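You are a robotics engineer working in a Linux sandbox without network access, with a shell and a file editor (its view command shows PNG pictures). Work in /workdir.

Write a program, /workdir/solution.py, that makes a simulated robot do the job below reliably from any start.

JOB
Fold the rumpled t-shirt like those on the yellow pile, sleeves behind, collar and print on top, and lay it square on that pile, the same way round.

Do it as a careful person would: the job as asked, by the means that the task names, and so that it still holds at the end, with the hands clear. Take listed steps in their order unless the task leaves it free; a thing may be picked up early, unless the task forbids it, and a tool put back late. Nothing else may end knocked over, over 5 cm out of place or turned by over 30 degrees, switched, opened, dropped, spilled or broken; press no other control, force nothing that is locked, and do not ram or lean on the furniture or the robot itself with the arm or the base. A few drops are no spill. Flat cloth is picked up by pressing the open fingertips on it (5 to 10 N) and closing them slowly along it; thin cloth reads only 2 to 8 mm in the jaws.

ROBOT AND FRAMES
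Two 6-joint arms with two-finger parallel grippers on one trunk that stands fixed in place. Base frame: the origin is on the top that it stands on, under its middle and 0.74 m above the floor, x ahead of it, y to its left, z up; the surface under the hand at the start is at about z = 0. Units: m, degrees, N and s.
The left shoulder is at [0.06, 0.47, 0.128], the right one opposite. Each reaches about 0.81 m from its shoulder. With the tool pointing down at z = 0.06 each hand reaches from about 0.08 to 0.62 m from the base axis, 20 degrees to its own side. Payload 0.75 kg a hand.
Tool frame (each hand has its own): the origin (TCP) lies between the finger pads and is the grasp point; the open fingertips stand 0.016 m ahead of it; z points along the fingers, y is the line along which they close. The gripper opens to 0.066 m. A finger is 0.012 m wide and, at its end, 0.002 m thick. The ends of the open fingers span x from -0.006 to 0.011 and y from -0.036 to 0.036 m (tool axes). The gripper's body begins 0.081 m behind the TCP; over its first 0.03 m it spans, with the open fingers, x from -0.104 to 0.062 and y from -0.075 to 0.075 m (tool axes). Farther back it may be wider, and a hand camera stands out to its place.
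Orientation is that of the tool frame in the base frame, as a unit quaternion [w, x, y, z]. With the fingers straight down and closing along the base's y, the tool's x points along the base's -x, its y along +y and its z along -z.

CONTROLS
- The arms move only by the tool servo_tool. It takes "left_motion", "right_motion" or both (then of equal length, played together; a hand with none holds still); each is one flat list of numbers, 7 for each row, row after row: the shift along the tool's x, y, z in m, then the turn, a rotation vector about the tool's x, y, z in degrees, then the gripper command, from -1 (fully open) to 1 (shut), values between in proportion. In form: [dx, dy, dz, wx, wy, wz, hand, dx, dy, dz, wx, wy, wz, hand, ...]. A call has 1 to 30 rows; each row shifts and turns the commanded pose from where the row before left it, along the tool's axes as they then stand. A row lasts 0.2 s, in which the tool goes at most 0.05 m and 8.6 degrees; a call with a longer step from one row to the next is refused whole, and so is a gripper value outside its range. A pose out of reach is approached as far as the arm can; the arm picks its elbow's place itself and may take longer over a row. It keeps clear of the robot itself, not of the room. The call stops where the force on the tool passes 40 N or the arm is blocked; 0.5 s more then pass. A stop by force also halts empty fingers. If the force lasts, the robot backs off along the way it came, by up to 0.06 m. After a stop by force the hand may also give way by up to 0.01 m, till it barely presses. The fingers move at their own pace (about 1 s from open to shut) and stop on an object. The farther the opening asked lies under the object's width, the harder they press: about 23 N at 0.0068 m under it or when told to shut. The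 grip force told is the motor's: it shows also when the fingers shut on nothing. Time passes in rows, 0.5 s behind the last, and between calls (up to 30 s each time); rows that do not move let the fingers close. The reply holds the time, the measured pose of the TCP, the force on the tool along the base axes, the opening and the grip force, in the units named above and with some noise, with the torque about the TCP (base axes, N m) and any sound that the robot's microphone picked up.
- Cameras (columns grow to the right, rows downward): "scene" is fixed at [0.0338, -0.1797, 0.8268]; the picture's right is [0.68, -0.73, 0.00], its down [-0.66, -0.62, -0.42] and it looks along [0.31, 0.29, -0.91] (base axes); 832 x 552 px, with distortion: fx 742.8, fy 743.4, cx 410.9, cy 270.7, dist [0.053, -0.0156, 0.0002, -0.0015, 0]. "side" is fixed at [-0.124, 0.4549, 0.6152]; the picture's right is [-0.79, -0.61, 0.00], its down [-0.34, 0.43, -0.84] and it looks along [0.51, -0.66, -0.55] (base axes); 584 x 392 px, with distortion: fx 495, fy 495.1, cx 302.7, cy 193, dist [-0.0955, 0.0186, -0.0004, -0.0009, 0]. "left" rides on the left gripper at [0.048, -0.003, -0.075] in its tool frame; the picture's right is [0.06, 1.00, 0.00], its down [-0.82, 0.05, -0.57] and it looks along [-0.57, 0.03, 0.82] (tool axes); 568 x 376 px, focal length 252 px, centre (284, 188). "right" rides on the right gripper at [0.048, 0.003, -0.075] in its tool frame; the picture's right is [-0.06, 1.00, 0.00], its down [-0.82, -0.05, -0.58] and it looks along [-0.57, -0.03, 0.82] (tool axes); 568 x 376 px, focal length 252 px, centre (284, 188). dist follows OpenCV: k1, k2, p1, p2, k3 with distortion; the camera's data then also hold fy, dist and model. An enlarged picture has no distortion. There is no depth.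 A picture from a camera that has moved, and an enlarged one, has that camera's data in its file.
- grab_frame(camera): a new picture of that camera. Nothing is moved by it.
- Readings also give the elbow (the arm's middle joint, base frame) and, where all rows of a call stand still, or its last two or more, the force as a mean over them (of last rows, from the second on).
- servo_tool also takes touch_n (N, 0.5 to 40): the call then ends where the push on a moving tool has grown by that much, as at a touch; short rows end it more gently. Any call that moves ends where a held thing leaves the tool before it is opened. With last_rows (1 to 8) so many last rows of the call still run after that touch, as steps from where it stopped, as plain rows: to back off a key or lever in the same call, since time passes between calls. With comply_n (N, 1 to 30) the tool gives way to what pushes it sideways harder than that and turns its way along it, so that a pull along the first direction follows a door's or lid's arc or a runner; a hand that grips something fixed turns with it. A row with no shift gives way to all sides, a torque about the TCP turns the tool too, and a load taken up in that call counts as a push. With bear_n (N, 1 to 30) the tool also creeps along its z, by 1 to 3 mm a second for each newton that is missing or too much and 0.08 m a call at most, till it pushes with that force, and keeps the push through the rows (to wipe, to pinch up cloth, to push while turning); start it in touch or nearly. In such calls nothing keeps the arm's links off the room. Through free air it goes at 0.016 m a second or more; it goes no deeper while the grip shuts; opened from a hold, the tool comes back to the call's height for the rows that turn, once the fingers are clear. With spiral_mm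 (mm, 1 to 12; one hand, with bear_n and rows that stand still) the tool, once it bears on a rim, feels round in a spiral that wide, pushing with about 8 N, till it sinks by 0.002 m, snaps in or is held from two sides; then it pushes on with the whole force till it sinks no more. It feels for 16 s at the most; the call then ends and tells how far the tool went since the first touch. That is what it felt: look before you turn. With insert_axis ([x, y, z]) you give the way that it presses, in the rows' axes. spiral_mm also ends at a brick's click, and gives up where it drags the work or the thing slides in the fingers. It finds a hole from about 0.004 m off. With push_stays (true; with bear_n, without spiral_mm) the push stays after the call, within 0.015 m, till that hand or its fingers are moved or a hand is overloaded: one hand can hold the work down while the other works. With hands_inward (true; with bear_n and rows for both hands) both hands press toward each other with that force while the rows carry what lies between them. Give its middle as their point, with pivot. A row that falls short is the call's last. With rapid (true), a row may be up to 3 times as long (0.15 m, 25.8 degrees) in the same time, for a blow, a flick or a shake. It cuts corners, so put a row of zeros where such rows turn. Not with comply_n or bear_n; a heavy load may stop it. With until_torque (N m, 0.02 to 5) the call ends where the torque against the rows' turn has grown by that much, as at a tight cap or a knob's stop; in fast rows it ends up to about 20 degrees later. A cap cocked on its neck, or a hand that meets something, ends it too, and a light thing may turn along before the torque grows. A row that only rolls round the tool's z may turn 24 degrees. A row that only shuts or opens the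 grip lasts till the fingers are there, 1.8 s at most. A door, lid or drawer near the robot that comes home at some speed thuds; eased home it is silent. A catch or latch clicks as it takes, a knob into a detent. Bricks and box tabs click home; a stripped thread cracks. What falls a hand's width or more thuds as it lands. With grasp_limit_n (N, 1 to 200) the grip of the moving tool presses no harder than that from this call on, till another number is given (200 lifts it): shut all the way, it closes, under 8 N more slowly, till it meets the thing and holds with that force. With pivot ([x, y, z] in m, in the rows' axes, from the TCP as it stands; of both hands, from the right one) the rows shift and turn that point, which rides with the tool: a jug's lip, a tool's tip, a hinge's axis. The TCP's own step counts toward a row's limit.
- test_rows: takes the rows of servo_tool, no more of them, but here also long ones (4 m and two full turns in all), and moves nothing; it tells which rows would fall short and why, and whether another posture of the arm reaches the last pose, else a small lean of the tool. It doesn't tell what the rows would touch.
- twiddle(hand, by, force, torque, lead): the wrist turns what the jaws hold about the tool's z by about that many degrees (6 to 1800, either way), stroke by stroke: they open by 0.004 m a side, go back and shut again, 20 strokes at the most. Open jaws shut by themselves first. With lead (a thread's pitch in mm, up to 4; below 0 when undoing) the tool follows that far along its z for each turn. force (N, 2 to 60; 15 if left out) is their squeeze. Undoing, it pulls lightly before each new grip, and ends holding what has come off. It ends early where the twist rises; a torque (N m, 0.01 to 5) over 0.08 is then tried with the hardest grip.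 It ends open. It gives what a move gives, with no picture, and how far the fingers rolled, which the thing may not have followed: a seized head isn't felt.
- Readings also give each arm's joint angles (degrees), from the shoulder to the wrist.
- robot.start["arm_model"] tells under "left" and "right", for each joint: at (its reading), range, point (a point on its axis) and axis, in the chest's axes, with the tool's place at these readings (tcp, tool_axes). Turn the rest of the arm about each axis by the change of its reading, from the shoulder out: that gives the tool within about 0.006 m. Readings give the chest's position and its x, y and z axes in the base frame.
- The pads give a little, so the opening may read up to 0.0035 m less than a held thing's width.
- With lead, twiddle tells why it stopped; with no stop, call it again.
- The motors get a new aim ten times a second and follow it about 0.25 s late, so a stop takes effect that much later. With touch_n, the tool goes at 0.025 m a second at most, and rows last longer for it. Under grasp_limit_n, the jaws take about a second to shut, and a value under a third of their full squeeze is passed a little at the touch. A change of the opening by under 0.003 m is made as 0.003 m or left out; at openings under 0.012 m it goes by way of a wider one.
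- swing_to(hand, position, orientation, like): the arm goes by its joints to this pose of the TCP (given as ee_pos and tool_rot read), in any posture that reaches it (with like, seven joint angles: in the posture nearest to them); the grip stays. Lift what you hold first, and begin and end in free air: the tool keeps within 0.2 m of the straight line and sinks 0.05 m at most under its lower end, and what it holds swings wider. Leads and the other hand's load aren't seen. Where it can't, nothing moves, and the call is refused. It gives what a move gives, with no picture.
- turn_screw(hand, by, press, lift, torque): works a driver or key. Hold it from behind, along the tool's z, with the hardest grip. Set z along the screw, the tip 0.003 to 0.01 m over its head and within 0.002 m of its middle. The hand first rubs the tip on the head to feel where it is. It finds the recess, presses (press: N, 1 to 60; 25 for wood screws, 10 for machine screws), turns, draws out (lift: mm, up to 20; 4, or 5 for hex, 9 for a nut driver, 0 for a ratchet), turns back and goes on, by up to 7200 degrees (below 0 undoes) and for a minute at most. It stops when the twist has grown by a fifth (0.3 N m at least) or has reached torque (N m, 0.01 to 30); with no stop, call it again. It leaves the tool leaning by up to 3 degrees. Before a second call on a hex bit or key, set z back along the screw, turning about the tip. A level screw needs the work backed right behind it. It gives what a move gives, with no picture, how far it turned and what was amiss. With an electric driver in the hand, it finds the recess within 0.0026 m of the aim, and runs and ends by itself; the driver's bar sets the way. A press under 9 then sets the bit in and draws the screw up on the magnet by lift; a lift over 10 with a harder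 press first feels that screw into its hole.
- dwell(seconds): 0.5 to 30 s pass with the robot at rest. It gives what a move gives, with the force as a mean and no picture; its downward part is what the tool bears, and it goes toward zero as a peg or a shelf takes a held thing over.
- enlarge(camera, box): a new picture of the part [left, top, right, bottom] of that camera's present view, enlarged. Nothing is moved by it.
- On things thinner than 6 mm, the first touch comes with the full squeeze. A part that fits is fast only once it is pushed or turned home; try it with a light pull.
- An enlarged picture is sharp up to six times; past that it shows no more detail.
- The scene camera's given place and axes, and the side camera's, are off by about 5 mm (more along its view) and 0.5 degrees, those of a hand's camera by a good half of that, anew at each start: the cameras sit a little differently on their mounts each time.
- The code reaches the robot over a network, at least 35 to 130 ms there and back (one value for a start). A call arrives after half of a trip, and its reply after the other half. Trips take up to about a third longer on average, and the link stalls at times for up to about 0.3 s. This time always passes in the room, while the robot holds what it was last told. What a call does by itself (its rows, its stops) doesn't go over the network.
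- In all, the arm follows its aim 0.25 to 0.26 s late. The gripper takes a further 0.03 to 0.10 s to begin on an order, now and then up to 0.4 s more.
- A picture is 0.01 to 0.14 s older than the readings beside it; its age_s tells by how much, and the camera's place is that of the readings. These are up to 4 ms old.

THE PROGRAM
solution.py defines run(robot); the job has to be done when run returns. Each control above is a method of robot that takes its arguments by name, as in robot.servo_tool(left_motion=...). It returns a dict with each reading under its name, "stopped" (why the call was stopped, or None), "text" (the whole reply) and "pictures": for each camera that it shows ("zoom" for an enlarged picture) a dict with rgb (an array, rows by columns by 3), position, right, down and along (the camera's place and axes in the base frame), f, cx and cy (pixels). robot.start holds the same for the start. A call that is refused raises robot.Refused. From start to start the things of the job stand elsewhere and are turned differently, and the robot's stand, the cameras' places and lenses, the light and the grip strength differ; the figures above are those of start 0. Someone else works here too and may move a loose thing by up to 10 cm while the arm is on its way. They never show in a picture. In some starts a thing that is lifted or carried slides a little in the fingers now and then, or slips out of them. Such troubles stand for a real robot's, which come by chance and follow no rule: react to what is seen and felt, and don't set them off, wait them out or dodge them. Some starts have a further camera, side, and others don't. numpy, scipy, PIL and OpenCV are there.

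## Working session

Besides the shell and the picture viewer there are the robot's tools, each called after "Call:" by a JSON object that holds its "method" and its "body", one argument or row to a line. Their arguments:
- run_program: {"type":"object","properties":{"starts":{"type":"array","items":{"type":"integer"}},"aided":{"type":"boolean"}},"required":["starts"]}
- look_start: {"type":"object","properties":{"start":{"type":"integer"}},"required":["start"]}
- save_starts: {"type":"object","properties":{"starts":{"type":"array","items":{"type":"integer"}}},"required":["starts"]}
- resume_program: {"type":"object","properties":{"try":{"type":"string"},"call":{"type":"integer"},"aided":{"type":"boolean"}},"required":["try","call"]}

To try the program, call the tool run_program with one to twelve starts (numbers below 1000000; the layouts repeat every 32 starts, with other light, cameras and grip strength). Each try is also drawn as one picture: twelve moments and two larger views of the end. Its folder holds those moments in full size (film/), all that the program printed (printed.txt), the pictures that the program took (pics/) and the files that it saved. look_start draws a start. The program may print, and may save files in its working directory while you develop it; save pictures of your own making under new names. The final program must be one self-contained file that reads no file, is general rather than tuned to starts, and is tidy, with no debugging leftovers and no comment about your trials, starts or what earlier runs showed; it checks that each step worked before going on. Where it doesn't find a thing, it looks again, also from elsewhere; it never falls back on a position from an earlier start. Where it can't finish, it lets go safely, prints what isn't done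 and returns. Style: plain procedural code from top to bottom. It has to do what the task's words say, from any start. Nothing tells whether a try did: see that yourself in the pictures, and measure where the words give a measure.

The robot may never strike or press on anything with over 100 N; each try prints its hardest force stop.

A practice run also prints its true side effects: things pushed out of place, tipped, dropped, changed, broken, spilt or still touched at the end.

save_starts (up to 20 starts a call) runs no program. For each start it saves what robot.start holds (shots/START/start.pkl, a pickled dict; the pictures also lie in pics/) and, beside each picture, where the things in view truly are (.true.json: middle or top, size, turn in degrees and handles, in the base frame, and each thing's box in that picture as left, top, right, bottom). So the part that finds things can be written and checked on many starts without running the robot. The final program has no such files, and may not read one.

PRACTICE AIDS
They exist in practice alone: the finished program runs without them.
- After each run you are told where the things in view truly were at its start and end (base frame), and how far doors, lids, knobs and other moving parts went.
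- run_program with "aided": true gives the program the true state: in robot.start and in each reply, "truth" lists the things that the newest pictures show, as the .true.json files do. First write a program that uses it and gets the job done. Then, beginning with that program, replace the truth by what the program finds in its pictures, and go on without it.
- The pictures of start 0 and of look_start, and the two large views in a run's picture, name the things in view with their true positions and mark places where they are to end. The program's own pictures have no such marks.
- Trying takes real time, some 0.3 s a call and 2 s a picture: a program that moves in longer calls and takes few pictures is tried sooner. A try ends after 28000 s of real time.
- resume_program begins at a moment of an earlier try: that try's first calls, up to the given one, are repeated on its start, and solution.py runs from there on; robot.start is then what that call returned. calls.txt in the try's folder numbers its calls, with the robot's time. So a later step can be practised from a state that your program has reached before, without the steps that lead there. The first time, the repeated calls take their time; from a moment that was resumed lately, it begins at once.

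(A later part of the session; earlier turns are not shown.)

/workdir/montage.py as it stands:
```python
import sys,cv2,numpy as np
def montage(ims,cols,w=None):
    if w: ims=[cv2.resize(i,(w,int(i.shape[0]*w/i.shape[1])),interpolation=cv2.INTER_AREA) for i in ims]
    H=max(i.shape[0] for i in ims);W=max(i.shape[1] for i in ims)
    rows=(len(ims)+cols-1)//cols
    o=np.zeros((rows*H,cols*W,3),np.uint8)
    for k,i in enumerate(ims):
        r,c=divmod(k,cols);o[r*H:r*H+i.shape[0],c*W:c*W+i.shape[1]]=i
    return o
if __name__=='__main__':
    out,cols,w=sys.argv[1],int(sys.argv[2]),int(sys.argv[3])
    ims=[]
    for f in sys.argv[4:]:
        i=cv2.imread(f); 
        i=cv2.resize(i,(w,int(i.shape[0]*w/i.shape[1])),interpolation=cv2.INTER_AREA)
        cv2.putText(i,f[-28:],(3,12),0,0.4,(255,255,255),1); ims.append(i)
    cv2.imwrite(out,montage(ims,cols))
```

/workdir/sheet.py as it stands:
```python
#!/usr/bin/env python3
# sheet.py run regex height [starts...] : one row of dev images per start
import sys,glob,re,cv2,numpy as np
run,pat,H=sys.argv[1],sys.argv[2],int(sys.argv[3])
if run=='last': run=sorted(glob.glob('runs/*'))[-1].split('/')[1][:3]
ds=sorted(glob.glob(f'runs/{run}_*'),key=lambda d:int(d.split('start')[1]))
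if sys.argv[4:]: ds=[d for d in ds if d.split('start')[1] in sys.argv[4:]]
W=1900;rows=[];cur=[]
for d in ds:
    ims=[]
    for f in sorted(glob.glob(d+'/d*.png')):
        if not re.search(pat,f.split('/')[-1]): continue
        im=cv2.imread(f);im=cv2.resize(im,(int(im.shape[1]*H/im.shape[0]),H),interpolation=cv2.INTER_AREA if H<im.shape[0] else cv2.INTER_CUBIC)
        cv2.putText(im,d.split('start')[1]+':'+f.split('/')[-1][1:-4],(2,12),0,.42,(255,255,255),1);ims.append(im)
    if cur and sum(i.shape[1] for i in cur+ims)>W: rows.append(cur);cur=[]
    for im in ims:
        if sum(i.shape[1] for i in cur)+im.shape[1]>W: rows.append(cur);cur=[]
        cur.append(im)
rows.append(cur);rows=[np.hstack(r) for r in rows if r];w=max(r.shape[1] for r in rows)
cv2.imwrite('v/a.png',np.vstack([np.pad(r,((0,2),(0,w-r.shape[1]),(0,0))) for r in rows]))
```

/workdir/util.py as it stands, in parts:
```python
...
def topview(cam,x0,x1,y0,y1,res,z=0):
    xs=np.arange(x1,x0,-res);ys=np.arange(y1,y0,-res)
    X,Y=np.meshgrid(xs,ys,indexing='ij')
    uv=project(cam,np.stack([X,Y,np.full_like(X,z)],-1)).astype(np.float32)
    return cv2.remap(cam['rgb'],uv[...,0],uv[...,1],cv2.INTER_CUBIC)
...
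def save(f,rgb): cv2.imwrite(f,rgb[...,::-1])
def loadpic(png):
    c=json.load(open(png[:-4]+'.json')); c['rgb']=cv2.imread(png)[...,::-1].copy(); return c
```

Call:
{"method": "run_program", "body": {
  "starts": [1,3,7,14,22,30,41,45],
  "aided": true
}}

```text
start 1: the program ran to its end; ended at 215 s after 151 calls; force stops 0; side effects: gift tee is still touched; picture: runs/024_start1/film.png
truly, at the start (base frame, m): yellow t-shirt middle [0.313, 0.096, 0.023], its own corners (two of the hem, then the upper outer ends) [[0.404, 0.09, 0.002], [0.353, 0.166, 0.015], [0.285, 0.197, 0.011], [0.318, -0.011, 0.001]], the middle of its top edge [0.22, 0.159, 0.015], 24% lying open; folded yellow t-shirt middle [0.303, -0.315, 0.051], turned -90.0 degrees; folded yellow t-shirt middle [0.303, -0.321, 0.03], turned -89.0 degrees; folded white t-shirt middle [0.323, 0.507, 0.071], turned -91.0 degrees; folded yellow t-shirt middle [0.308, -0.316, 0.01], turned -91.0 degrees; folded white t-shirt middle [0.324, 0.504, 0.05], turned -90.0 degrees; folded white t-shirt middle [0.322, 0.499, 0.03], turned -89.0 degrees; folded white t-shirt middle [0.328, 0.505, 0.01], turned -91.0 degrees
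truly, at the end (base frame, m): yellow t-shirt middle [0.293, 0.041, 0.209], its own corners (two of the hem, then the upper outer ends) [[0.28, 0.108, 0.128], [0.287, -0.018, 0.158], [0.266, 0.053, 0.161], [0.294, 0.026, 0.158]], the middle of its top edge [0.308, 0.023, 0.11], 11% lying open; folded yellow t-shirt middle [0.303, -0.315, 0.051], turned -90.0 degrees; folded yellow t-shirt middle [0.303, -0.321, 0.03], turned -89.0 degrees; folded yellow t-shirt middle [0.308, -0.316, 0.01], turned -91.0 degrees; folded white t-shirt middle [0.323, 0.507, 0.071], turned -91.0 degrees
Setback("a place is out of the left hand's reach") lay_on_pile

start 3: the program ran to its end; ended at 191 s after 132 calls; force stops 0; side effects: gift tee is still touched; picture: runs/024_start3/film.png
truly, at the start (base frame, m): yellow t-shirt middle [0.351, 0.094, 0.023], its own corners (two of the hem, then the upper outer ends) [[0.442, 0.082, 0.002], [0.396, 0.161, 0.015], [0.329, 0.196, 0.011], [0.35, -0.014, 0.001]], the middle of its top edge [0.262, 0.162, 0.015], 24% lying open; folded yellow t-shirt middle [0.303, -0.315, 0.051], turned -90.0 degrees; folded yellow t-shirt middle [0.303, -0.321, 0.03], turned -89.0 degrees; folded yellow t-shirt middle [0.308, -0.316, 0.01], turned -91.0 degrees; folded white t-shirt middle [0.323, 0.507, 0.071], turned -91.0 degrees; folded white t-shirt middle [0.324, 0.504, 0.05], turned -90.0 degrees; folded white t-shirt middle [0.322, 0.499, 0.03], turned -89.0 degrees; folded white t-shirt middle [0.328, 0.505, 0.01], turned -91.0 degrees
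truly, at the end (base frame, m): yellow t-shirt middle [0.277, 0.083, 0.212], its own corners (two of the hem, then the upper outer ends) [[0.25, 0.145, 0.159], [0.264, 0.027, 0.142], [0.258, 0.093, 0.143], [0.3, 0.072, 0.159]], the middle of its top edge [0.292, 0.075, 0.111], 12% lying open; folded yellow t-shirt middle [0.303, -0.315, 0.051], turned -90.0 degrees; folded white t-shirt middle [0.323, 0.507, 0.071], turned -91.0 degrees; folded white t-shirt middle [0.324, 0.504, 0.05], turned -90.0 degrees; folded yellow t-shirt middle [0.303, -0.321, 0.03], turned -89.0 degrees; folded white t-shirt middle [0.322, 0.499, 0.03], turned -89.0 degrees; folded yellow t-shirt middle [0.308, -0.316, 0.01], turned -91.0 degrees; folded white t-shirt middle [0.328, 0.505, 0.01], turned -91.0 degrees
Setback("a place is out of the left hand's reach") lay_on_pile

start 7: the program ran to its end; ended at 50 s after 31 calls; force stops 0; side effects: none; picture: runs/024_start7/film.png
truly, at the start (base frame, m): yellow t-shirt middle [0.313, 0.035, 0.023], its own corners (two of the hem, then the upper outer ends) [[0.403, 0.046, 0.002], [0.339, 0.111, 0.015], [0.266, 0.128, 0.011], [0.338, -0.07, 0.001]], the middle of its top edge [0.21, 0.079, 0.015], 24% lying open; folded white t-shirt middle [0.273, 0.507, 0.071], turned -91.0 degrees; folded yellow t-shirt middle [0.253, -0.315, 0.051], turned -90.0 degrees; folded white t-shirt middle [0.274, 0.504, 0.05], turned -90.0 degrees; folded yellow t-shirt middle [0.253, -0.321, 0.03], turned -89.0 degrees; folded white t-shirt middle [0.272, 0.499, 0.03], turned -89.0 degrees; folded yellow t-shirt middle [0.258, -0.316, 0.01], turned -91.0 degrees; caddy cross wall middle [0.405, -0.713, 0.037], turned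 0.0 degrees; folded white t-shirt middle [0.278, 0.505, 0.01], turned -91.0 degrees; caddy cross wall middle [0.405, -0.751, 0.037], turned 0.0 degrees; marker plate middle [0.285, -0.74, 0.008], turned -90.0 degrees; cross wall holder middle [0.405, -0.77, 0.008], turned -90.0 degrees; pink memo block middle [0.195, -0.78, 0.039], turned -90.0 degrees
truly, at the end (base frame, m): yellow t-shirt middle [0.367, 0.116, 0.009], its own corners (two of the hem, then the upper outer ends) [[0.514, 0.266, 0.008], [0.519, -0.025, 0.006], [0.336, -0.098, 0.003], [0.332, 0.309, 0.011]], the middle of its top edge [0.365, 0.1, 0.006], 59% lying open; folded white t-shirt middle [0.273, 0.507, 0.071], turned -91.0 degrees; folded white t-shirt middle [0.274, 0.504, 0.05], turned -90.0 degrees; folded yellow t-shirt middle [0.253, -0.315, 0.051], turned -90.0 degrees; folded white t-shirt middle [0.272, 0.499, 0.03], turned -89.0 degrees; folded yellow t-shirt middle [0.253, -0.321, 0.03], turned -89.0 degrees; folded white t-shirt middle [0.278, 0.505, 0.01], turned -91.0 degrees; folded yellow t-shirt middle [0.258, -0.316, 0.01], turned -91.0 degrees; caddy cross wall middle [0.405, -0.713, 0.037], turned 0.0 degrees; caddy cross wall middle [0.405, -0.751, 0.037], turned 0.0 degrees; marker plate middle [0.285, -0.74, 0.008], turned -90.0 degrees; cross wall holder middle [0.405, -0.77, 0.008], turned -90.0 degrees; pink memo block middle [0.195, -0.78, 0.039], turned -90.0 degrees
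Setback('the collar is not to be seen') turn_collar_out

start 14: the program ran to its end; ended at 189 s after 120 calls; force stops 1, the hardest at 44 N; side effects: gift tee is still touched; picture: runs/024_start14/film.png
truly, at the start (base frame, m): yellow t-shirt middle [0.321, 0.13, 0.023], its own corners (two of the hem, then the upper outer ends) [[0.412, 0.133, 0.002], [0.353, 0.204, 0.015], [0.282, 0.227, 0.011], [0.336, 0.024, 0.001]], the middle of its top edge [0.221, 0.183, 0.015], 24% lying open; folded white t-shirt middle [0.323, 0.507, 0.071], turned -91.0 degrees; folded white t-shirt middle [0.324, 0.504, 0.05], turned -90.0 degrees; folded white t-shirt middle [0.322, 0.499, 0.03], turned -89.0 degrees; folded white t-shirt middle [0.328, 0.505, 0.01], turned -91.0 degrees; folded yellow t-shirt middle [0.303, -0.315, 0.051], turned -90.0 degrees; folded yellow t-shirt middle [0.303, -0.321, 0.03], turned -89.0 degrees; folded yellow t-shirt middle [0.308, -0.316, 0.01], turned -91.0 degrees
truly, at the end (base frame, m): yellow t-shirt middle [0.249, 0.056, 0.014], its own corners (two of the hem, then the upper outer ends) [[0.16, 0.071, 0.022], [0.186, -0.03, 0.029], [0.244, 0.069, 0.021], [0.258, 0.035, 0.011]], the middle of its top edge [0.162, 0.028, 0.002], 29% lying open; folded yellow t-shirt middle [0.308, -0.316, 0.01], turned -91.0 degrees; folded yellow t-shirt middle [0.303, -0.315, 0.051], turned -90.0 degrees; folded yellow t-shirt middle [0.303, -0.321, 0.03], turned -89.0 degrees; folded white t-shirt middle [0.322, 0.499, 0.03], turned -89.0 degrees; folded white t-shirt middle [0.328, 0.505, 0.01], turned -91.0 degrees; folded white t-shirt middle [0.324, 0.504, 0.05], turned -90.0 degrees; folded white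 t-shirt middle [0.323, 0.507, 0.071], turned -91.0 degrees
Setback('a move ended early (stopped in row 1 (left hand): the force on the tool passed its limit at 44 N (the readings are from after the stop); the commanded pose is now the measured one)') lay_on_pile

start 22: the program ran to its end; ended at 288 s after 180 calls; force stops 0; side effects: none; picture: runs/024_start22/film.png
truly, at the start (base frame, m): yellow t-shirt middle [0.291, 0.158, 0.023], its own corners (two of the hem, then the upper outer ends) [[0.364, 0.212, 0.002], [0.276, 0.238, 0.015], [0.204, 0.217, 0.011], [0.364, 0.079, 0.001]], the middle of its top edge [0.179, 0.146, 0.015], 24% lying open; caddy cross wall middle [0.405, -0.663, 0.037], turned 0.0 degrees; caddy cross wall middle [0.405, -0.701, 0.037], turned 0.0 degrees; folded yellow t-shirt middle [0.253, -0.265, 0.051], turned -90.0 degrees; folded yellow t-shirt middle [0.253, -0.271, 0.03], turned -89.0 degrees; folded yellow t-shirt middle [0.258, -0.266, 0.01], turned -91.0 degrees; marker plate middle [0.285, -0.69, 0.008], turned -90.0 degrees; cross wall holder middle [0.405, -0.72, 0.008], turned -90.0 degrees; folded white t-shirt middle [0.273, 0.557, 0.071], turned -91.0 degrees; folded white t-shirt middle [0.274, 0.554, 0.05], turned -90.0 degrees; folded white t-shirt middle [0.272, 0.549, 0.03], turned -89.0 degrees; folded white t-shirt middle [0.278, 0.555, 0.01], turned -91.0 degrees
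truly, at the end (base frame, m): yellow t-shirt middle [0.237, -0.276, 0.072], its own corners (two of the hem, then the upper outer ends) [[0.319, -0.224, 0.069], [0.266, -0.345, 0.045], [0.299, -0.305, 0.074], [0.291, -0.271, 0.08]], the middle of its top edge [0.339, -0.295, 0.056], 30% lying open; folded white t-shirt middle [0.273, 0.557, 0.071], turned -91.0 degrees; folded white t-shirt middle [0.274, 0.554, 0.05], turned -90.0 degrees; folded white t-shirt middle [0.272, 0.549, 0.03], turned -89.0 degrees; folded white t-shirt middle [0.278, 0.555, 0.01], turned -91.0 degrees; folded yellow t-shirt middle [0.241, -0.228, 0.052], turned -99.0 degrees; folded yellow t-shirt middle [0.248, -0.296, 0.03], turned -92.0 degrees; folded yellow t-shirt middle [0.256, -0.279, 0.01], turned -92.0 degrees

start 30: the program ran to its end; ended at 168 s after 107 calls; force stops 0; side effects: none; picture: runs/024_start30/film.png
truly, at the start (base frame, m): yellow t-shirt middle [0.333, 0.052, 0.023], its own corners (two of the hem, then the upper outer ends) [[0.423, 0.056, 0.002], [0.365, 0.126, 0.015], [0.293, 0.149, 0.011], [0.349, -0.054, 0.001]], the middle of its top edge [0.233, 0.104, 0.015], 24% lying open; folded yellow t-shirt middle [0.303, -0.315, 0.051], turned -90.0 degrees; folded yellow t-shirt middle [0.303, -0.321, 0.03], turned -89.0 degrees; folded white t-shirt middle [0.323, 0.507, 0.071], turned -91.0 degrees; folded yellow t-shirt middle [0.308, -0.316, 0.01], turned -91.0 degrees; folded white t-shirt middle [0.324, 0.504, 0.05], turned -90.0 degrees; folded white t-shirt middle [0.322, 0.499, 0.03], turned -89.0 degrees; folded white t-shirt middle [0.328, 0.505, 0.01], turned -91.0 degrees
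truly, at the end (base frame, m): yellow t-shirt middle [0.242, 0.042, 0.015], its own corners (two of the hem, then the upper outer ends) [[0.172, 0.025, 0.013], [0.16, 0.026, 0.013], [0.221, 0.089, 0.019], [0.233, 0.014, 0.018]], the middle of its top edge [0.153, 0.03, 0.002], 25% lying open; folded yellow t-shirt middle [0.303, -0.315, 0.051], turned -90.0 degrees; folded yellow t-shirt middle [0.303, -0.321, 0.03], turned -89.0 degrees; folded yellow t-shirt middle [0.308, -0.316, 0.01], turned -91.0 degrees; folded white t-shirt middle [0.323, 0.507, 0.071], turned -91.0 degrees; folded white t-shirt middle [0.324, 0.504, 0.05], turned -90.0 degrees; folded white t-shirt middle [0.322, 0.499, 0.03], turned -89.0 degrees; folded white t-shirt middle [0.328, 0.505, 0.01], turned -91.0 degrees
Setback("the pile's corners are not to be seen") measure_pile

start 41: the program ran to its end; ended at 185 s after 130 calls; force stops 0; side effects: gift tee is still touched; picture: runs/024_start41/film.png
truly, at the start (base frame, m): yellow t-shirt middle [0.292, 0.055, 0.023], its own corners (two of the hem, then the upper outer ends) [[0.383, 0.062, 0.002], [0.322, 0.13, 0.015], [0.25, 0.151, 0.011], [0.312, -0.05, 0.001]], the middle of its top edge [0.191, 0.104, 0.015], 24% lying open; folded white t-shirt middle [0.323, 0.457, 0.071], turned -91.0 degrees; folded white t-shirt middle [0.323, 0.454, 0.05], turned -90.0 degrees; folded white t-shirt middle [0.322, 0.449, 0.03], turned -89.0 degrees; folded yellow t-shirt middle [0.303, -0.365, 0.051], turned -90.0 degrees; folded white t-shirt middle [0.327, 0.456, 0.01], turned -91.0 degrees; folded yellow t-shirt middle [0.303, -0.371, 0.03], turned -89.0 degrees; folded yellow t-shirt middle [0.308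, -0.365, 0.01], turned -91.0 degrees
truly, at the end (base frame, m): yellow t-shirt middle [0.29, 0.035, 0.209], its own corners (two of the hem, then the upper outer ends) [[0.267, 0.105, 0.128], [0.269, -0.017, 0.14], [0.278, 0.035, 0.206], [0.295, 0.033, 0.166]], the middle of its top edge [0.304, -0.004, 0.119], 13% lying open; folded white t-shirt middle [0.323, 0.457, 0.071], turned -91.0 degrees; folded white t-shirt middle [0.323, 0.454, 0.05], turned -90.0 degrees; folded yellow t-shirt middle [0.303, -0.365, 0.051], turned -90.0 degrees; folded white t-shirt middle [0.322, 0.449, 0.03], turned -89.0 degrees; folded yellow t-shirt middle [0.303, -0.371, 0.03], turned -89.0 degrees; folded white t-shirt middle [0.327, 0.456, 0.01], turned -91.0 degrees; folded yellow t-shirt middle [0.308, -0.365, 0.01], turned -91.0 degrees
Setback("a place is out of the left hand's reach") lay_on_pile

start 45: the program ran to its end; ended at 158 s after 101 calls; force stops 0; side effects: none; picture: runs/024_start45/film.png
truly, at the start (base frame, m): yellow t-shirt middle [0.321, 0.117, 0.023], its own corners (two of the hem, then the upper outer ends) [[0.394, 0.172, 0.002], [0.306, 0.197, 0.015], [0.234, 0.175, 0.011], [0.394, 0.039, 0.001]], the middle of its top edge [0.209, 0.105, 0.015], 24% lying open; folded yellow t-shirt middle [0.303, -0.315, 0.051], turned -90.0 degrees; folded yellow t-shirt middle [0.303, -0.321, 0.03], turned -89.0 degrees; folded yellow t-shirt middle [0.308, -0.315, 0.01], turned -91.0 degrees; folded white t-shirt middle [0.323, 0.507, 0.071], turned -91.0 degrees; folded white t-shirt middle [0.323, 0.504, 0.05], turned -90.0 degrees; folded white t-shirt middle [0.322, 0.499, 0.03], turned -89.0 degrees; folded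 white t-shirt middle [0.327, 0.506, 0.01], turned -91.0 degrees
truly, at the end (base frame, m): yellow t-shirt middle [0.221, -0.011, 0.015], its own corners (two of the hem, then the upper outer ends) [[0.395, -0.013, 0.005], [0.265, -0.071, 0.021], [0.228, -0.047, 0.045], [0.165, -0.021, 0.022]], the middle of its top edge [0.108, 0.029, 0.002], 41% lying open; folded yellow t-shirt middle [0.301, -0.322, 0.051], turned -91.0 degrees; folded yellow t-shirt middle [0.303, -0.321, 0.03], turned -89.0 degrees; folded yellow t-shirt middle [0.308, -0.316, 0.01], turned -91.0 degrees; caddy cross wall middle [0.455, -0.713, 0.037], turned 0.0 degrees; marker plate middle [0.335, -0.74, 0.008], turned -90.0 degrees; caddy cross wall middle [0.455, -0.751, 0.037], turned 0.0 degrees
Setback('a move ended early (stopped in row 4 (left hand): the held thing left the tool; the commanded pose is now the measured one)') fold_sides
```

```bash
cd /workdir; ./sheet.py last 'look|marks|above' 135
```

```text
(no output)
```

View /workdir/v/a.png

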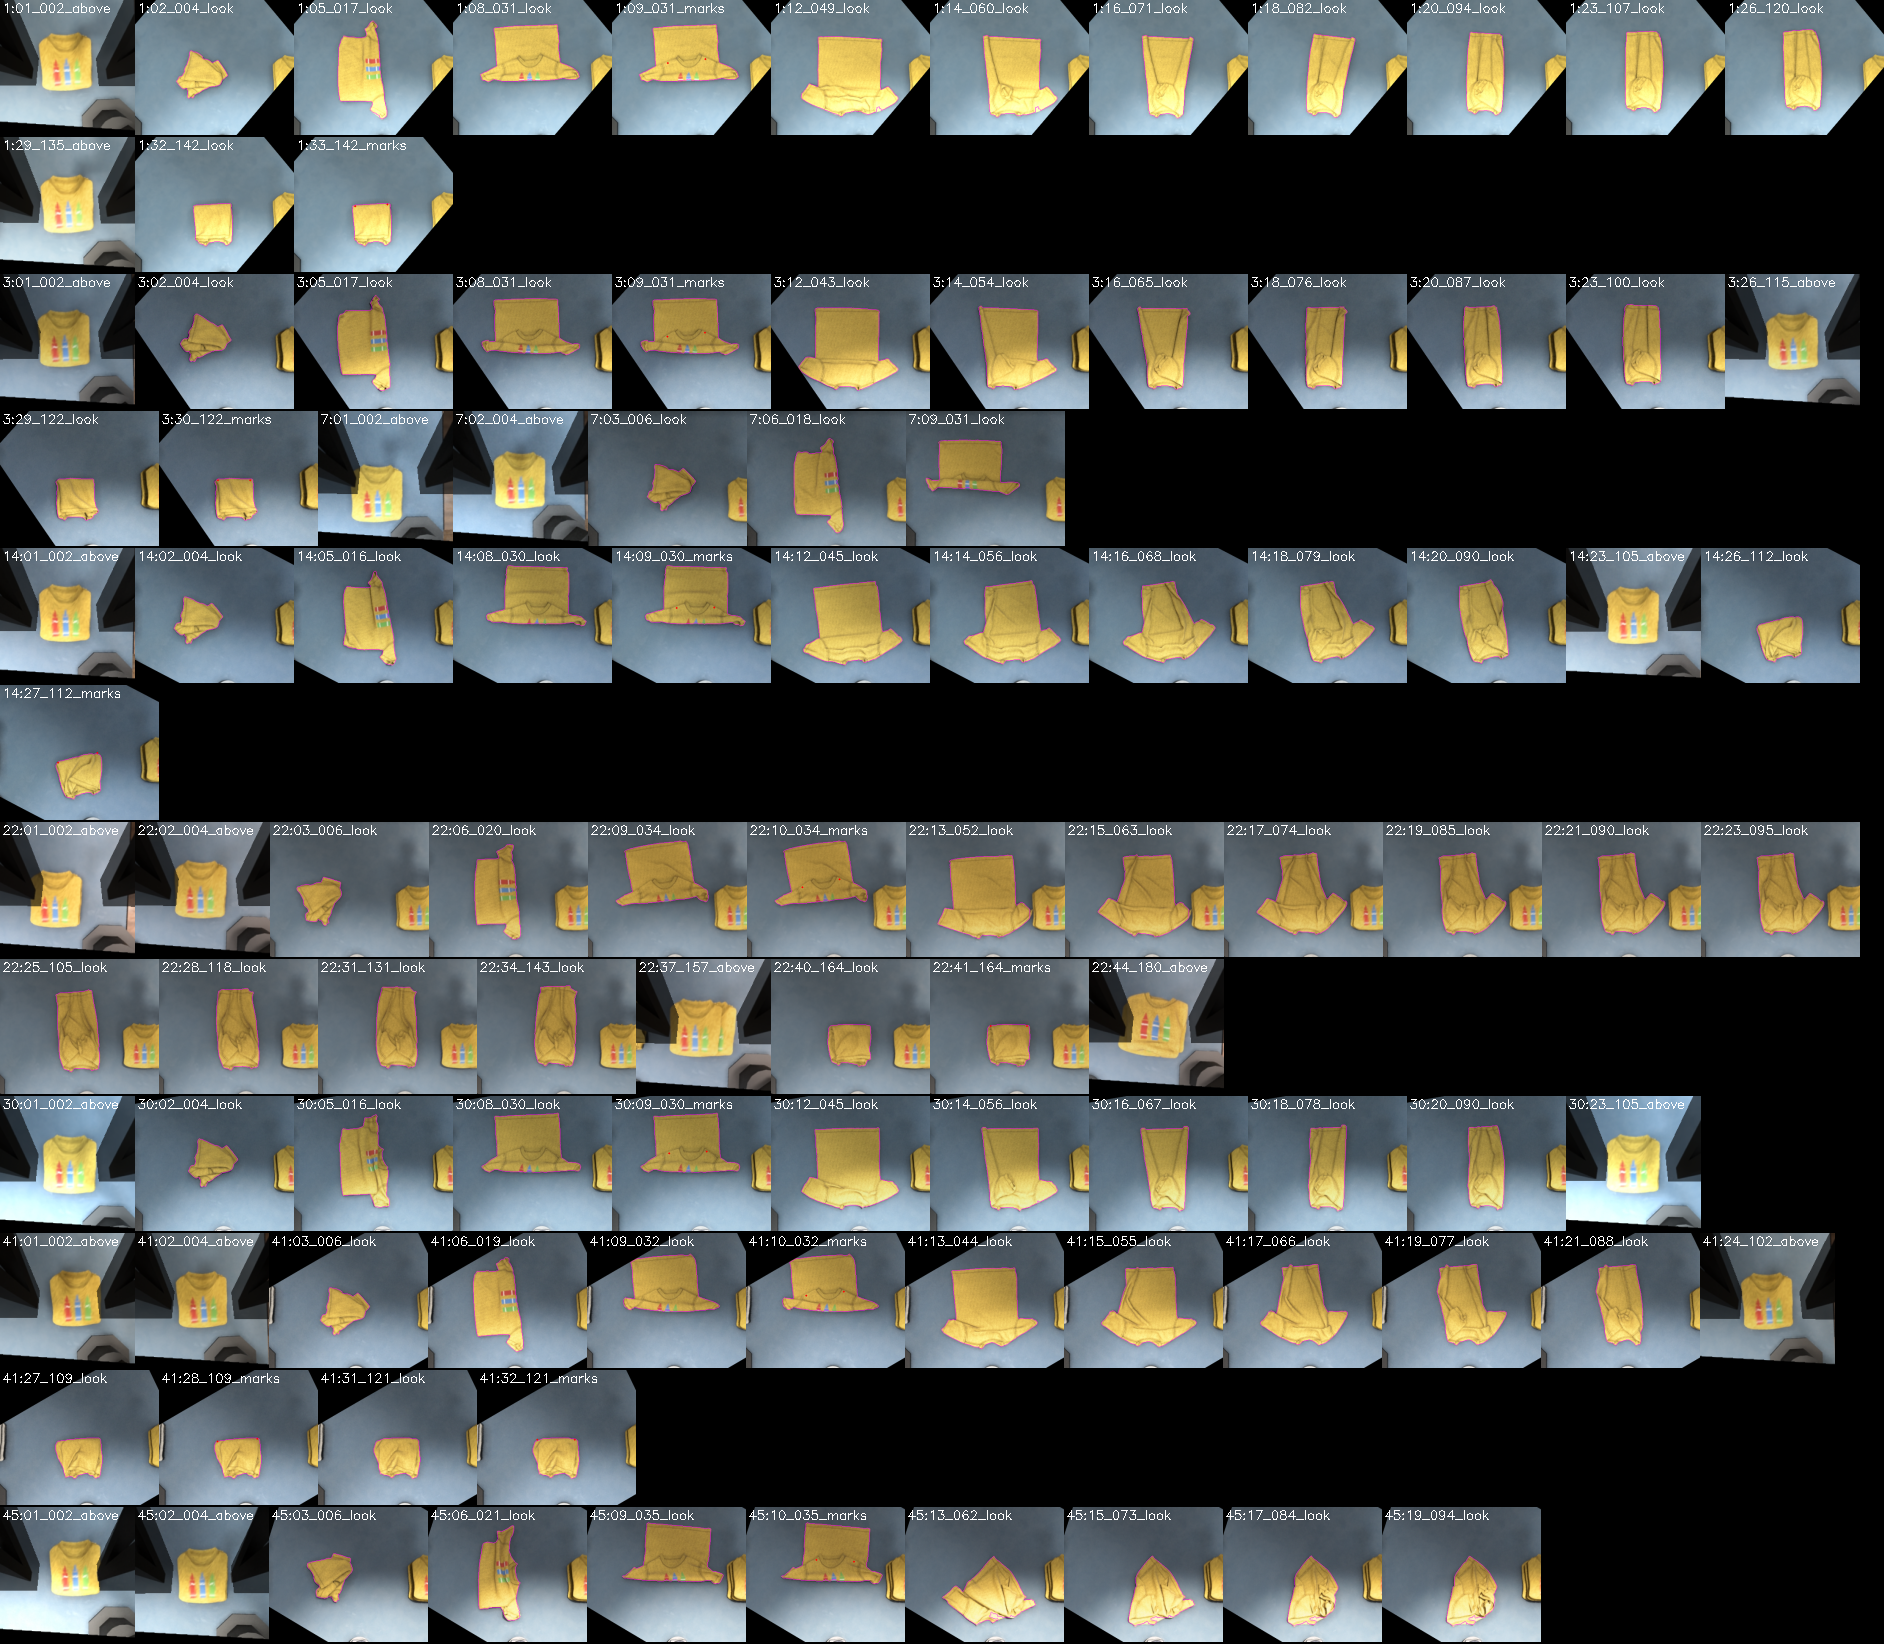

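View /workdir/runs/024_start22/film.png

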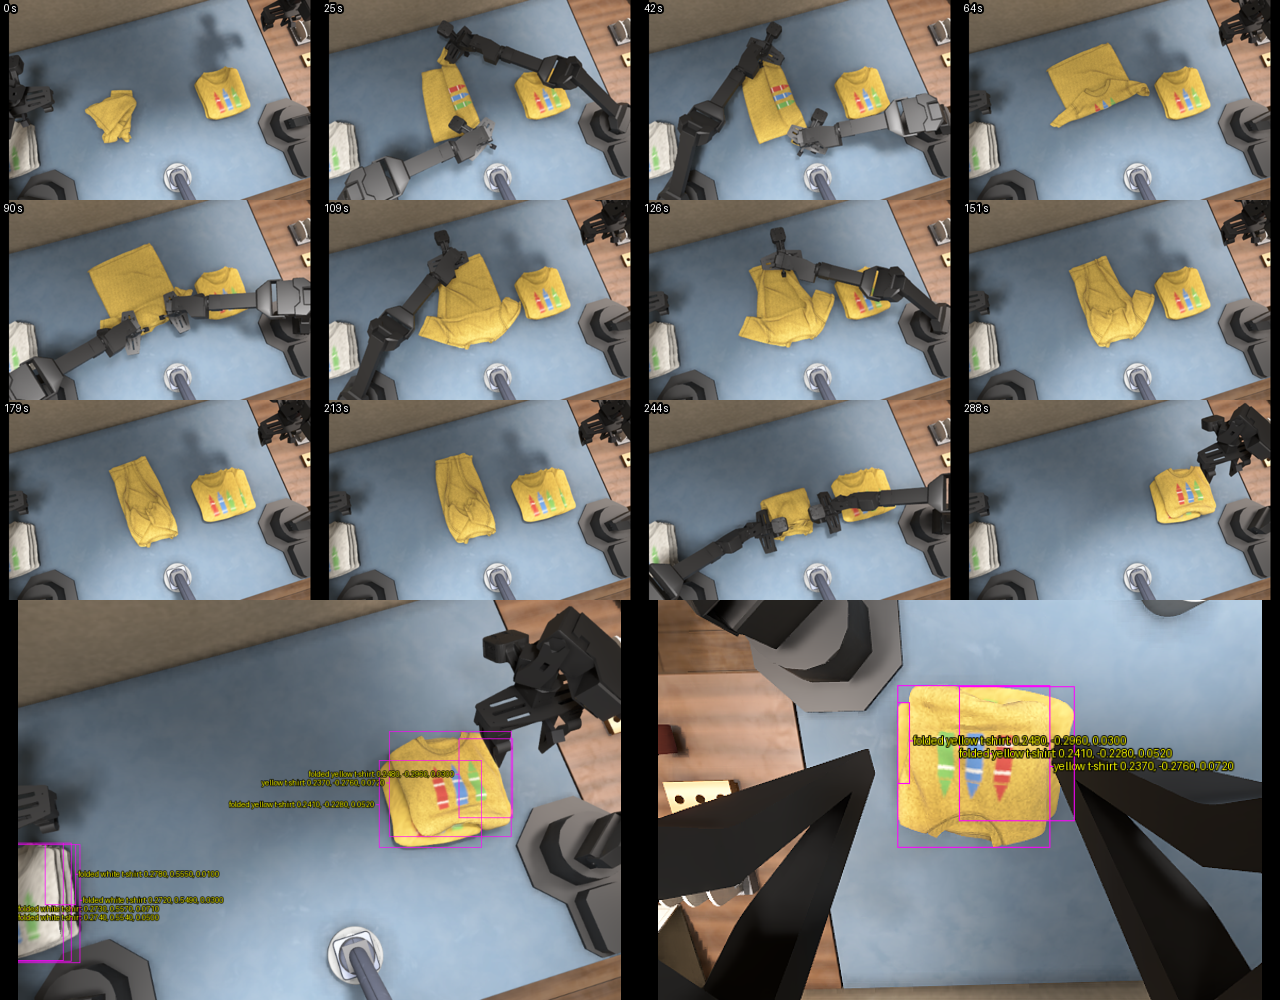

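```bash
cd /workdir; echo 45; grep -E "pinch|pulled|folded" runs/024_start45/log.txt | sed -n 3,12p | cut -c1-200; for s in 1 3 22; do echo $s; grep -A30 strip runs/024_start$s/log.txt | grep -E "strip|pinch|match|pile|station|over|laid" | cut -c1-230; done; echo 14; tail -22 runs/024_start14/log.txt | grep -E "STOP|match|packet" | cut -c1-900; echo 30; grep match runs/024_start30/log.txt | tail -2
```

```text
45
#41 pinch t=60.0 l: p=[0.3963, 0.0788, 0.0278] miss=[-0.0015, -0.0001] Fz=4.6 gap=0.002; r: p=[0.3967, -0.0937, 0.0331] miss=[-0.0009, 0.0003] Fz=5.6 gap=0.0;
#44 pinch t=63.1 r: p=[0.3961, -0.0945, 0.0275] miss=[-0.0015, -0.0005] Fz=1.7 gap=0.0;
#47 pinch t=66.6 r: p=[0.3962, -0.0947, 0.0251] miss=[-0.0014, -0.0007] Fz=4.4 gap=0.0;
#50 pinch t=70.3 r: p=[0.3962, -0.0938, 0.0205] miss=[-0.0014, 0.0002] Fz=3.6 gap=0.0;
#53 pinch t=73.6 r: p=[0.397, -0.0936, 0.0182] miss=[-0.0006, 0.0004] Fz=2.8 gap=0.0;
#56 pinch t=81.1 r: p=[0.3971, -0.0938, 0.0156] miss=[-0.0005, 0.0002] Fz=4.6 gap=0.0023;
#57 folded t=84.2 l: p=[0.2132, 0.0908, 0.0339] e=[0.0029, -0.0027, 0.0059] F=[2.6, -1.6, 5.2] gap=0.002; r: p=[0.2032, -0.0783, 0.0344] e=[0.002, 0.0016, 0.0064] F=[2.0, 2.3, 5.6] gap=0.0023;
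#58 pulled t=86.0 l: p=[0.1399, 0.0929, 0.0254] e=[0.0049, -0.0009, -0.0026] F=[5.2, -12.8, 3.7] gap=0.002; r: p=[0.1421, -0.0807, 0.0191] e=[0.0021, -0.0005, -0.0089] F=[3.9, 15.3, -3.4] gap=0.0023;
#68 pinch t=98.1 l: p=[0.2319, 0.2097, 0.0186] miss=[0.0004, -0.0052] Fz=15.4 gap=0.0026;
#69 folded t=102.1 l: p=[0.1662, -0.0213, 0.0331] e=[0.0014, 0.0035, 0.0011] F=[-3.1, 16.9, 1.1] gap=0.0026; r: p=[0.3265, -0.4233, 0.2582] e=[-0.0035, -0.0033, -0.0018] F=[-5.5, 0.7, -3.5] gap=0.0657
1
#94 strip [0.0792 -0.0692] [0.0863 -0.0801] [0.0867 -0.0837] [0.0831 -0.0830] -0.0045 0.3674
#96 match left [0.5057, 0.0967] shift [-0.004, 0.002] total [0.012, -0.011] score 0.9402
#97 match right [0.4982, -0.0151] shift [0.002, -0.012] total [0.011, -0.012] score 0.9813
#103 pinch t=152.9 l: p=[0.5182, 0.0845, 0.0201] miss=[0.0005, -0.0012] Fz=8.4 gap=0.0; r: p=[0.5081, -0.0229, 0.0179] miss=[-0.0011, 0.0042] Fz=10.4 gap=0.0;
#109 match left [0.5031, 0.1059] shift [-0.002, 0.004] total [0.012, -0.008] score 0.9315
#110 match right [0.505, -0.0105] shift [0.0, -0.006] total [0.01, -0.012] score 0.9621
#116 pinch t=168.4 l: p=[0.5135, 0.0945, 0.0194] miss=[-0.0016, -0.0034] Fz=8.8 gap=0.003; r: p=[0.5145, -0.0189, 0.0163] miss=[-0.0005, 0.0036] Fz=10.5 gap=0.0;
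#122 match left [0.5039, 0.1162] shift [-0.002, 0.002] total [0.011, -0.008] score 0.9318
#123 match right [0.5121, 0.0024] shift [0.0, -0.004] total [0.01, -0.013] score 0.9474
#129 pinch t=183.7 l: p=[0.5139, 0.1059, 0.0194] miss=[-0.001, -0.0023] Fz=7.9 gap=0.003; r: p=[0.52, -0.0059, 0.016] miss=[-0.0021, 0.0047] Fz=9.6 gap=0.0019;
#135 pile [0.3096, -0.3145, 0.0] 2.6026 0.1862 0.1707 0.0080
#137 match right [0.2127, -0.2335] shift [-0.004, 0.004] total [-0.004, 0.004] score 0.9640
#139 match right [0.2205, -0.404] shift [-0.012, -0.006] total [-0.012, -0.006] score 0.9826
#140 pile fine {middle=[0.3017, -0.3199, 0.0] heading=-0.0785 length=0.1862 width=0.1806 top=0.0600} top est 0.0413
#144 match left [0.3354, 0.121] shift [-0.004, 0.008] total [0.008, -0.001] score 0.9602
#145 match right [0.3432, -0.0239] shift [-0.004, 0.006] total [0.006, -0.005] score 0.9714
#150 pinch t=211.3 l: p=[0.3435, 0.1199, 0.0181] miss=[0.0001, -0.0001] Fz=7.4 gap=0.0019; r: p=[0.348, -0.0257, 0.0172] miss=[-0.0012, 0.0032] Fz=8.7 gap=0.0056;
#151 station [0.4286, -0.2149, 0.29] 8.5000
#151 station [0.4247, -0.2241, 0.25] 6.0000
#151 station [0.3807, -0.2444, 0.215] 0.0000
#151 station [0.3307, -0.2444, 0.18] 0.0000
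#151 station [0.2907, -0.2443, 0.15] 0.0000
#151 station [0.2557, -0.2443, 0.115] 0.0000
#151 station [0.2307, -0.2442, 0.09] 0.0000
3
#87 strip [0.0648 -0.0847] [0.0773 -0.0905] [0.0818 -0.0860] [0.0881 -0.0811] -0.0056 0.3706
#89 match left [0.5046, 0.124] shift [-0.002, 0.01] total [0.002, 0.015] score 0.9512
#90 match right [0.5078, 0.0124] shift [0.0, -0.006] total [0.0, 0.009] score 0.9529
#96 pinch t=141.3 l: p=[0.5045, 0.136, 0.0161] miss=[-0.0021, -0.003] Fz=8.6 gap=0.0; r: p=[0.5066, 0.0247, 0.0213] miss=[-0.0012, 0.0033] Fz=9.7 gap=0.0021;
#102 match left [0.5094, 0.1159] shift [-0.004, 0.006] total [-0.001, 0.016] score 0.9560
#103 match right [0.5075, 0.0009] shift [-0.002, 0.0] total [-0.002, 0.012] score 0.9447
#109 pinch t=157.9 l: p=[0.5102, 0.1291, 0.0152] miss=[0.0018, -0.0028] Fz=12.1 gap=0.0018; r: p=[0.5051, 0.0154, 0.0222] miss=[-0.0004, 0.0025] Fz=7.3 gap=0.003;
#115 pile [0.3005, -0.3081, 0.0] 1.3322 0.1836 0.1683 0.0500
#117 match right [0.2068, -0.2261] shift [0.0, 0.002] total [0.0, 0.002] score 0.9788
#119 match right [0.2107, -0.3944] shift [-0.004, -0.006] total [-0.004, -0.006] score 0.9887
#120 pile fine {middle=[0.2986, -0.3123, 0.0] heading=-0.0281 length=0.1836 width=0.1763 top=0.0600} top est 0.0446
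#124 match left [0.336, 0.1322] shift [-0.006, 0.018] total [-0.005, 0.031] score 0.9410
#125 match right [0.336, -0.0137] shift [0.002, 0.002] total [0.001, 0.014] score 0.9850
#131 pinch t=187.2 l: p=[0.3346, 0.1628, 0.01] miss=[0.0036, -0.0004] Fz=7.5 gap=0.0018; r: p=[0.3343, 0.0023, 0.0205] miss=[-0.0027, 0.002] Fz=8.8 gap=0.0039;
#132 station [0.4243, -0.2164, 0.29] 4.0000
#132 station [0.4198, -0.227, 0.25] 1.0000
#132 station [0.3748, -0.2303, 0.215] 0.0000
#132 station [0.3248, -0.2303, 0.18] 0.0000
#132 station [0.2848, -0.2303, 0.15] 0.0000
#132 station [0.2498, -0.2303, 0.115] 0.0000
#132 station [0.2248, -0.2303, 0.09] 0.0000
22
#105 strip [0.0774 -0.0879] [0.0803 -0.0933] [0.0875 -0.0936] [0.0902 -0.0894] -0.0004 0.3659
#107 match left [0.498, 0.1277] shift [-0.002, 0.0] total [-0.006, -0.011] score 0.9601
#108 match right [0.5117, 0.0026] shift [-0.006, -0.006] total [-0.008, -0.011] score 0.9321
#114 pinch t=189.7 l: p=[0.4908, 0.114, 0.0216] miss=[-0.0012, -0.0027] Fz=9.0 gap=0.0027; r: p=[0.5049, -0.0083, 0.016] miss=[0.0012, 0.0001] Fz=10.9 gap=0.0;
#120 match left [0.5108, 0.1158] shift [0.0, 0.002] total [-0.005, -0.009] score 0.9286
#121 match right [0.5159, -0.0059] shift [-0.002, -0.008] total [-0.007, -0.016] score 0.9561
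#127 pinch t=206.7 l: p=[0.5066, 0.1024, 0.0217] miss=[0.0008, -0.0044] Fz=9.9 gap=0.0026; r: p=[0.5082, -0.0214, 0.0152] miss=[-0.0007, 0.0005] Fz=10.6 gap=0.0;
#133 match left [0.5183, 0.0972] shift [0.0, 0.0] total [-0.005, -0.01] score 0.9428
#134 match right [0.5163, -0.0253] shift [-0.002, 0.0] total [-0.008, -0.012] score 0.9497
#139 pinch t=222.2 l: p=[0.5119, 0.0847, 0.0219] miss=[-0.0014, -0.0025] Fz=7.5 gap=0.0027; r: p=[0.5102, -0.0338, 0.0174] miss=[0.0019, 0.0035] Fz=12.4 gap=0.0;
#145 match left [0.517, 0.092] shift [0.0, -0.002] total [-0.005, -0.012] score 0.9418
#146 match right [0.5131, -0.0339] shift [-0.002, 0.0] total [-0.009, -0.012] score 0.9580
#151 pinch t=238.4 l: p=[0.5118, 0.0783, 0.022] miss=[-0.0002, -0.0017] Fz=9.8 gap=0.003; r: p=[0.5035, -0.0465, 0.0169] miss=[-0.0006, -0.0006] Fz=8.2 gap=0.0021;
#157 pile [0.2508, -0.2826, 0.0] -5.8774 0.1900 0.2056 0.1480
#159 match right [0.1669, -0.1706] shift [-0.008, 0.012] total [-0.008, 0.012] score 0.8418
#161 match right [0.1458, -0.3751] shift [-0.006, 0.002] total [-0.006, 0.002] score 0.9868
#162 pile fine {middle=[0.244, -0.2742, 0.0] heading=-5.0755 length=0.1900 width=0.2153 top=0.0600} top est 0.0446
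#166 match left [0.346, 0.1238] shift [-0.002, 0.004] total [-0.007, -0.007] score 0.9567
#167 match right [0.346, -0.0404] shift [0.0, 0.004] total [-0.008, -0.008] score 0.9796
#172 pinch t=268.4 l: p=[0.3387, 0.1163, 0.0206] miss=[-0.0003, -0.0005] Fz=9.2 gap=0.0027; r: p=[0.3386, -0.0487, 0.0164] miss=[0.0006, -0.0003] Fz=9.9 gap=0.0043;
#173 station [0.3777, -0.2025, 0.29] 0.0000
#173 station [0.3728, -0.2021, 0.25] 0.0000
14
30
#93 match right [0.5178, 0.0017] shift [0.0, 0.006] total [-0.015, 0.001] score 0.9739
#107 match right [0.199, -0.2385] shift [-0.034, 0.006] total [-0.034, 0.006] score 0.9590
```

```bash
cd /workdir; python3 - <<'EOF'
import cv2,glob,numpy as np
from util import *
def sc(run,k): return sorted(glob.glob(f'runs/{run}/pics/*scene.png'))[k]
row=[topview(loadpic(sc(r,3)),.28,.60,-.26,.34,.00095,.005) for r in ('024_start45','024_start7','024_start1')]
r1=np.hstack(row)
ims=[]
for f in ['024_start45/d11*','024_start45/d12*','024_start1/d10*','024_start1/d11*','024_start1/d21*','024_start1/d22*','024_start30/d24*']:
    ims.append(cv2.resize(cv2.imread(glob.glob('runs/'+f)[0])[...,::-1],(270,270)))
r2=np.hstack(ims);w=max(r1.shape[1],r2.shape[1])
save('v/a.png',np.vstack([np.pad(r,((0,0),(0,w-r.shape[1]),(0,0))) for r in (r1,r2)]))
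EOF
grep -E "match|body" runs/024_start45/log.txt | sed -n 5,7p;  grep -E "pinch" runs/024_start1/log.txt | sed -n 3,6p | cut -c1-200; grep -E "STOP|packet" runs/024_start14/log.txt | cut -c1-1200; grep -E "pile" runs/024_start30/log.txt
```

```text
#35 body {hem=[0.5641, -0.0173, 0.0] heading=-4.7636 width=0.2918}
#37 match left [0.4098, 0.0809] shift [0.0, 0.002] total [-0.012, -0.001] score 0.9609
#38 match right [0.4016, -0.089] shift [0.006, 0.004] total [-0.001, -0.003] score 0.9796
#37 pinch t=54.0 l: p=[0.3768, 0.1335, 0.0271] miss=[0.0, -0.0] Fz=5.4 gap=0.0019; r: p=[0.3907, -0.0205, 0.0318] miss=[-0.0009, 0.0013] Fz=5.3 gap=0.0;
#40 pinch t=57.3 r: p=[0.3899, -0.0209, 0.0259] miss=[-0.0017, 0.0009] Fz=0.3 gap=0.0;
#43 pinch t=61.3 r: p=[0.3893, -0.0219, 0.0223] miss=[-0.0023, -0.0001] Fz=1.6 gap=0.0019;
#55 pinch t=77.7 l: p=[0.2345, 0.2348, 0.0182] miss=[0.0011, -0.0046] Fz=16.7 gap=0.0022;
#112 packet {middle=[0.2369, 0.0295, 0.0] heading=12.2648 length=0.1865 width=0.2111} 14.0169
#120 STOP clock: 189.0 | left_ee_pos: [0.2793, 0.1633, 0.0174] | left_tool_rot: [0.282, 0.578, 0.735, -0.214] | left_wrist_force: [5.0, 3.1, 1.0] | left_mean force: [-9.24, 10.53, 19.85] | left_wrist_torque: [-0.32, -0.17, -0.12] | left_finger_gap: 0.0217 | left_grasp_force: 0.2 | left_joint angles: [43.8, 6.8, 0.0, 140.3, 100.8, 20.6, -127.3] | left_elbow: [0.128, 0.4039, 0.419] | right_ee_pos: [0.3397, -0.0229, 0.02] | right_tool_rot: [-0.212, 0.578, 0.77, 0.168] | right_wrist_force: [0.6, 1.6, 0.0] | right_mean force: [-4.58, -6.55, 10.09] | right_wrist_torque: [-0.04, -0.03, 0.0] | right_finger_gap: 0.0027 | right_grasp_force: 32.8 | right_joint angles: [48.5, 31.9, 0.0, 90.5, 37.5, 45.4, 98.3] | right_elbow: [0.198, -0.3129, 0.3512] | left joints allow a turn about the tool's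 z of: [50.0, -300.0] | right joints allow a turn about the tool's z of: [70.0, -270.0] | chest position: [-0.0, -0.0001, 0.128] | chest axes: [[1.0, 0.0, 0.0001], [0.0, 1.0, 0.0], [-0.0001, 0.0, 1.0]] | stops so far: 1, the hardest at 44 N | stopped in row 1 (left hand): the force on the tool passed its limit at 44 N (the readings are from after the stop); the commanded pose is now the measured one {left=
#2 pile [0.288, -0.328, 0.0] 0.0000 0.1880 0.1720 0.0100
#105 pile [0.289, -0.3268, 0.0] -1.3322 0.1841 0.1724 0.0520
    measure_pile(bot)
  File "solution.py", line 762, in measure_pile
    raise Setback("the pile's corners are not to be seen")
<run_path>.Setback: the pile's corners are not to be seen
```

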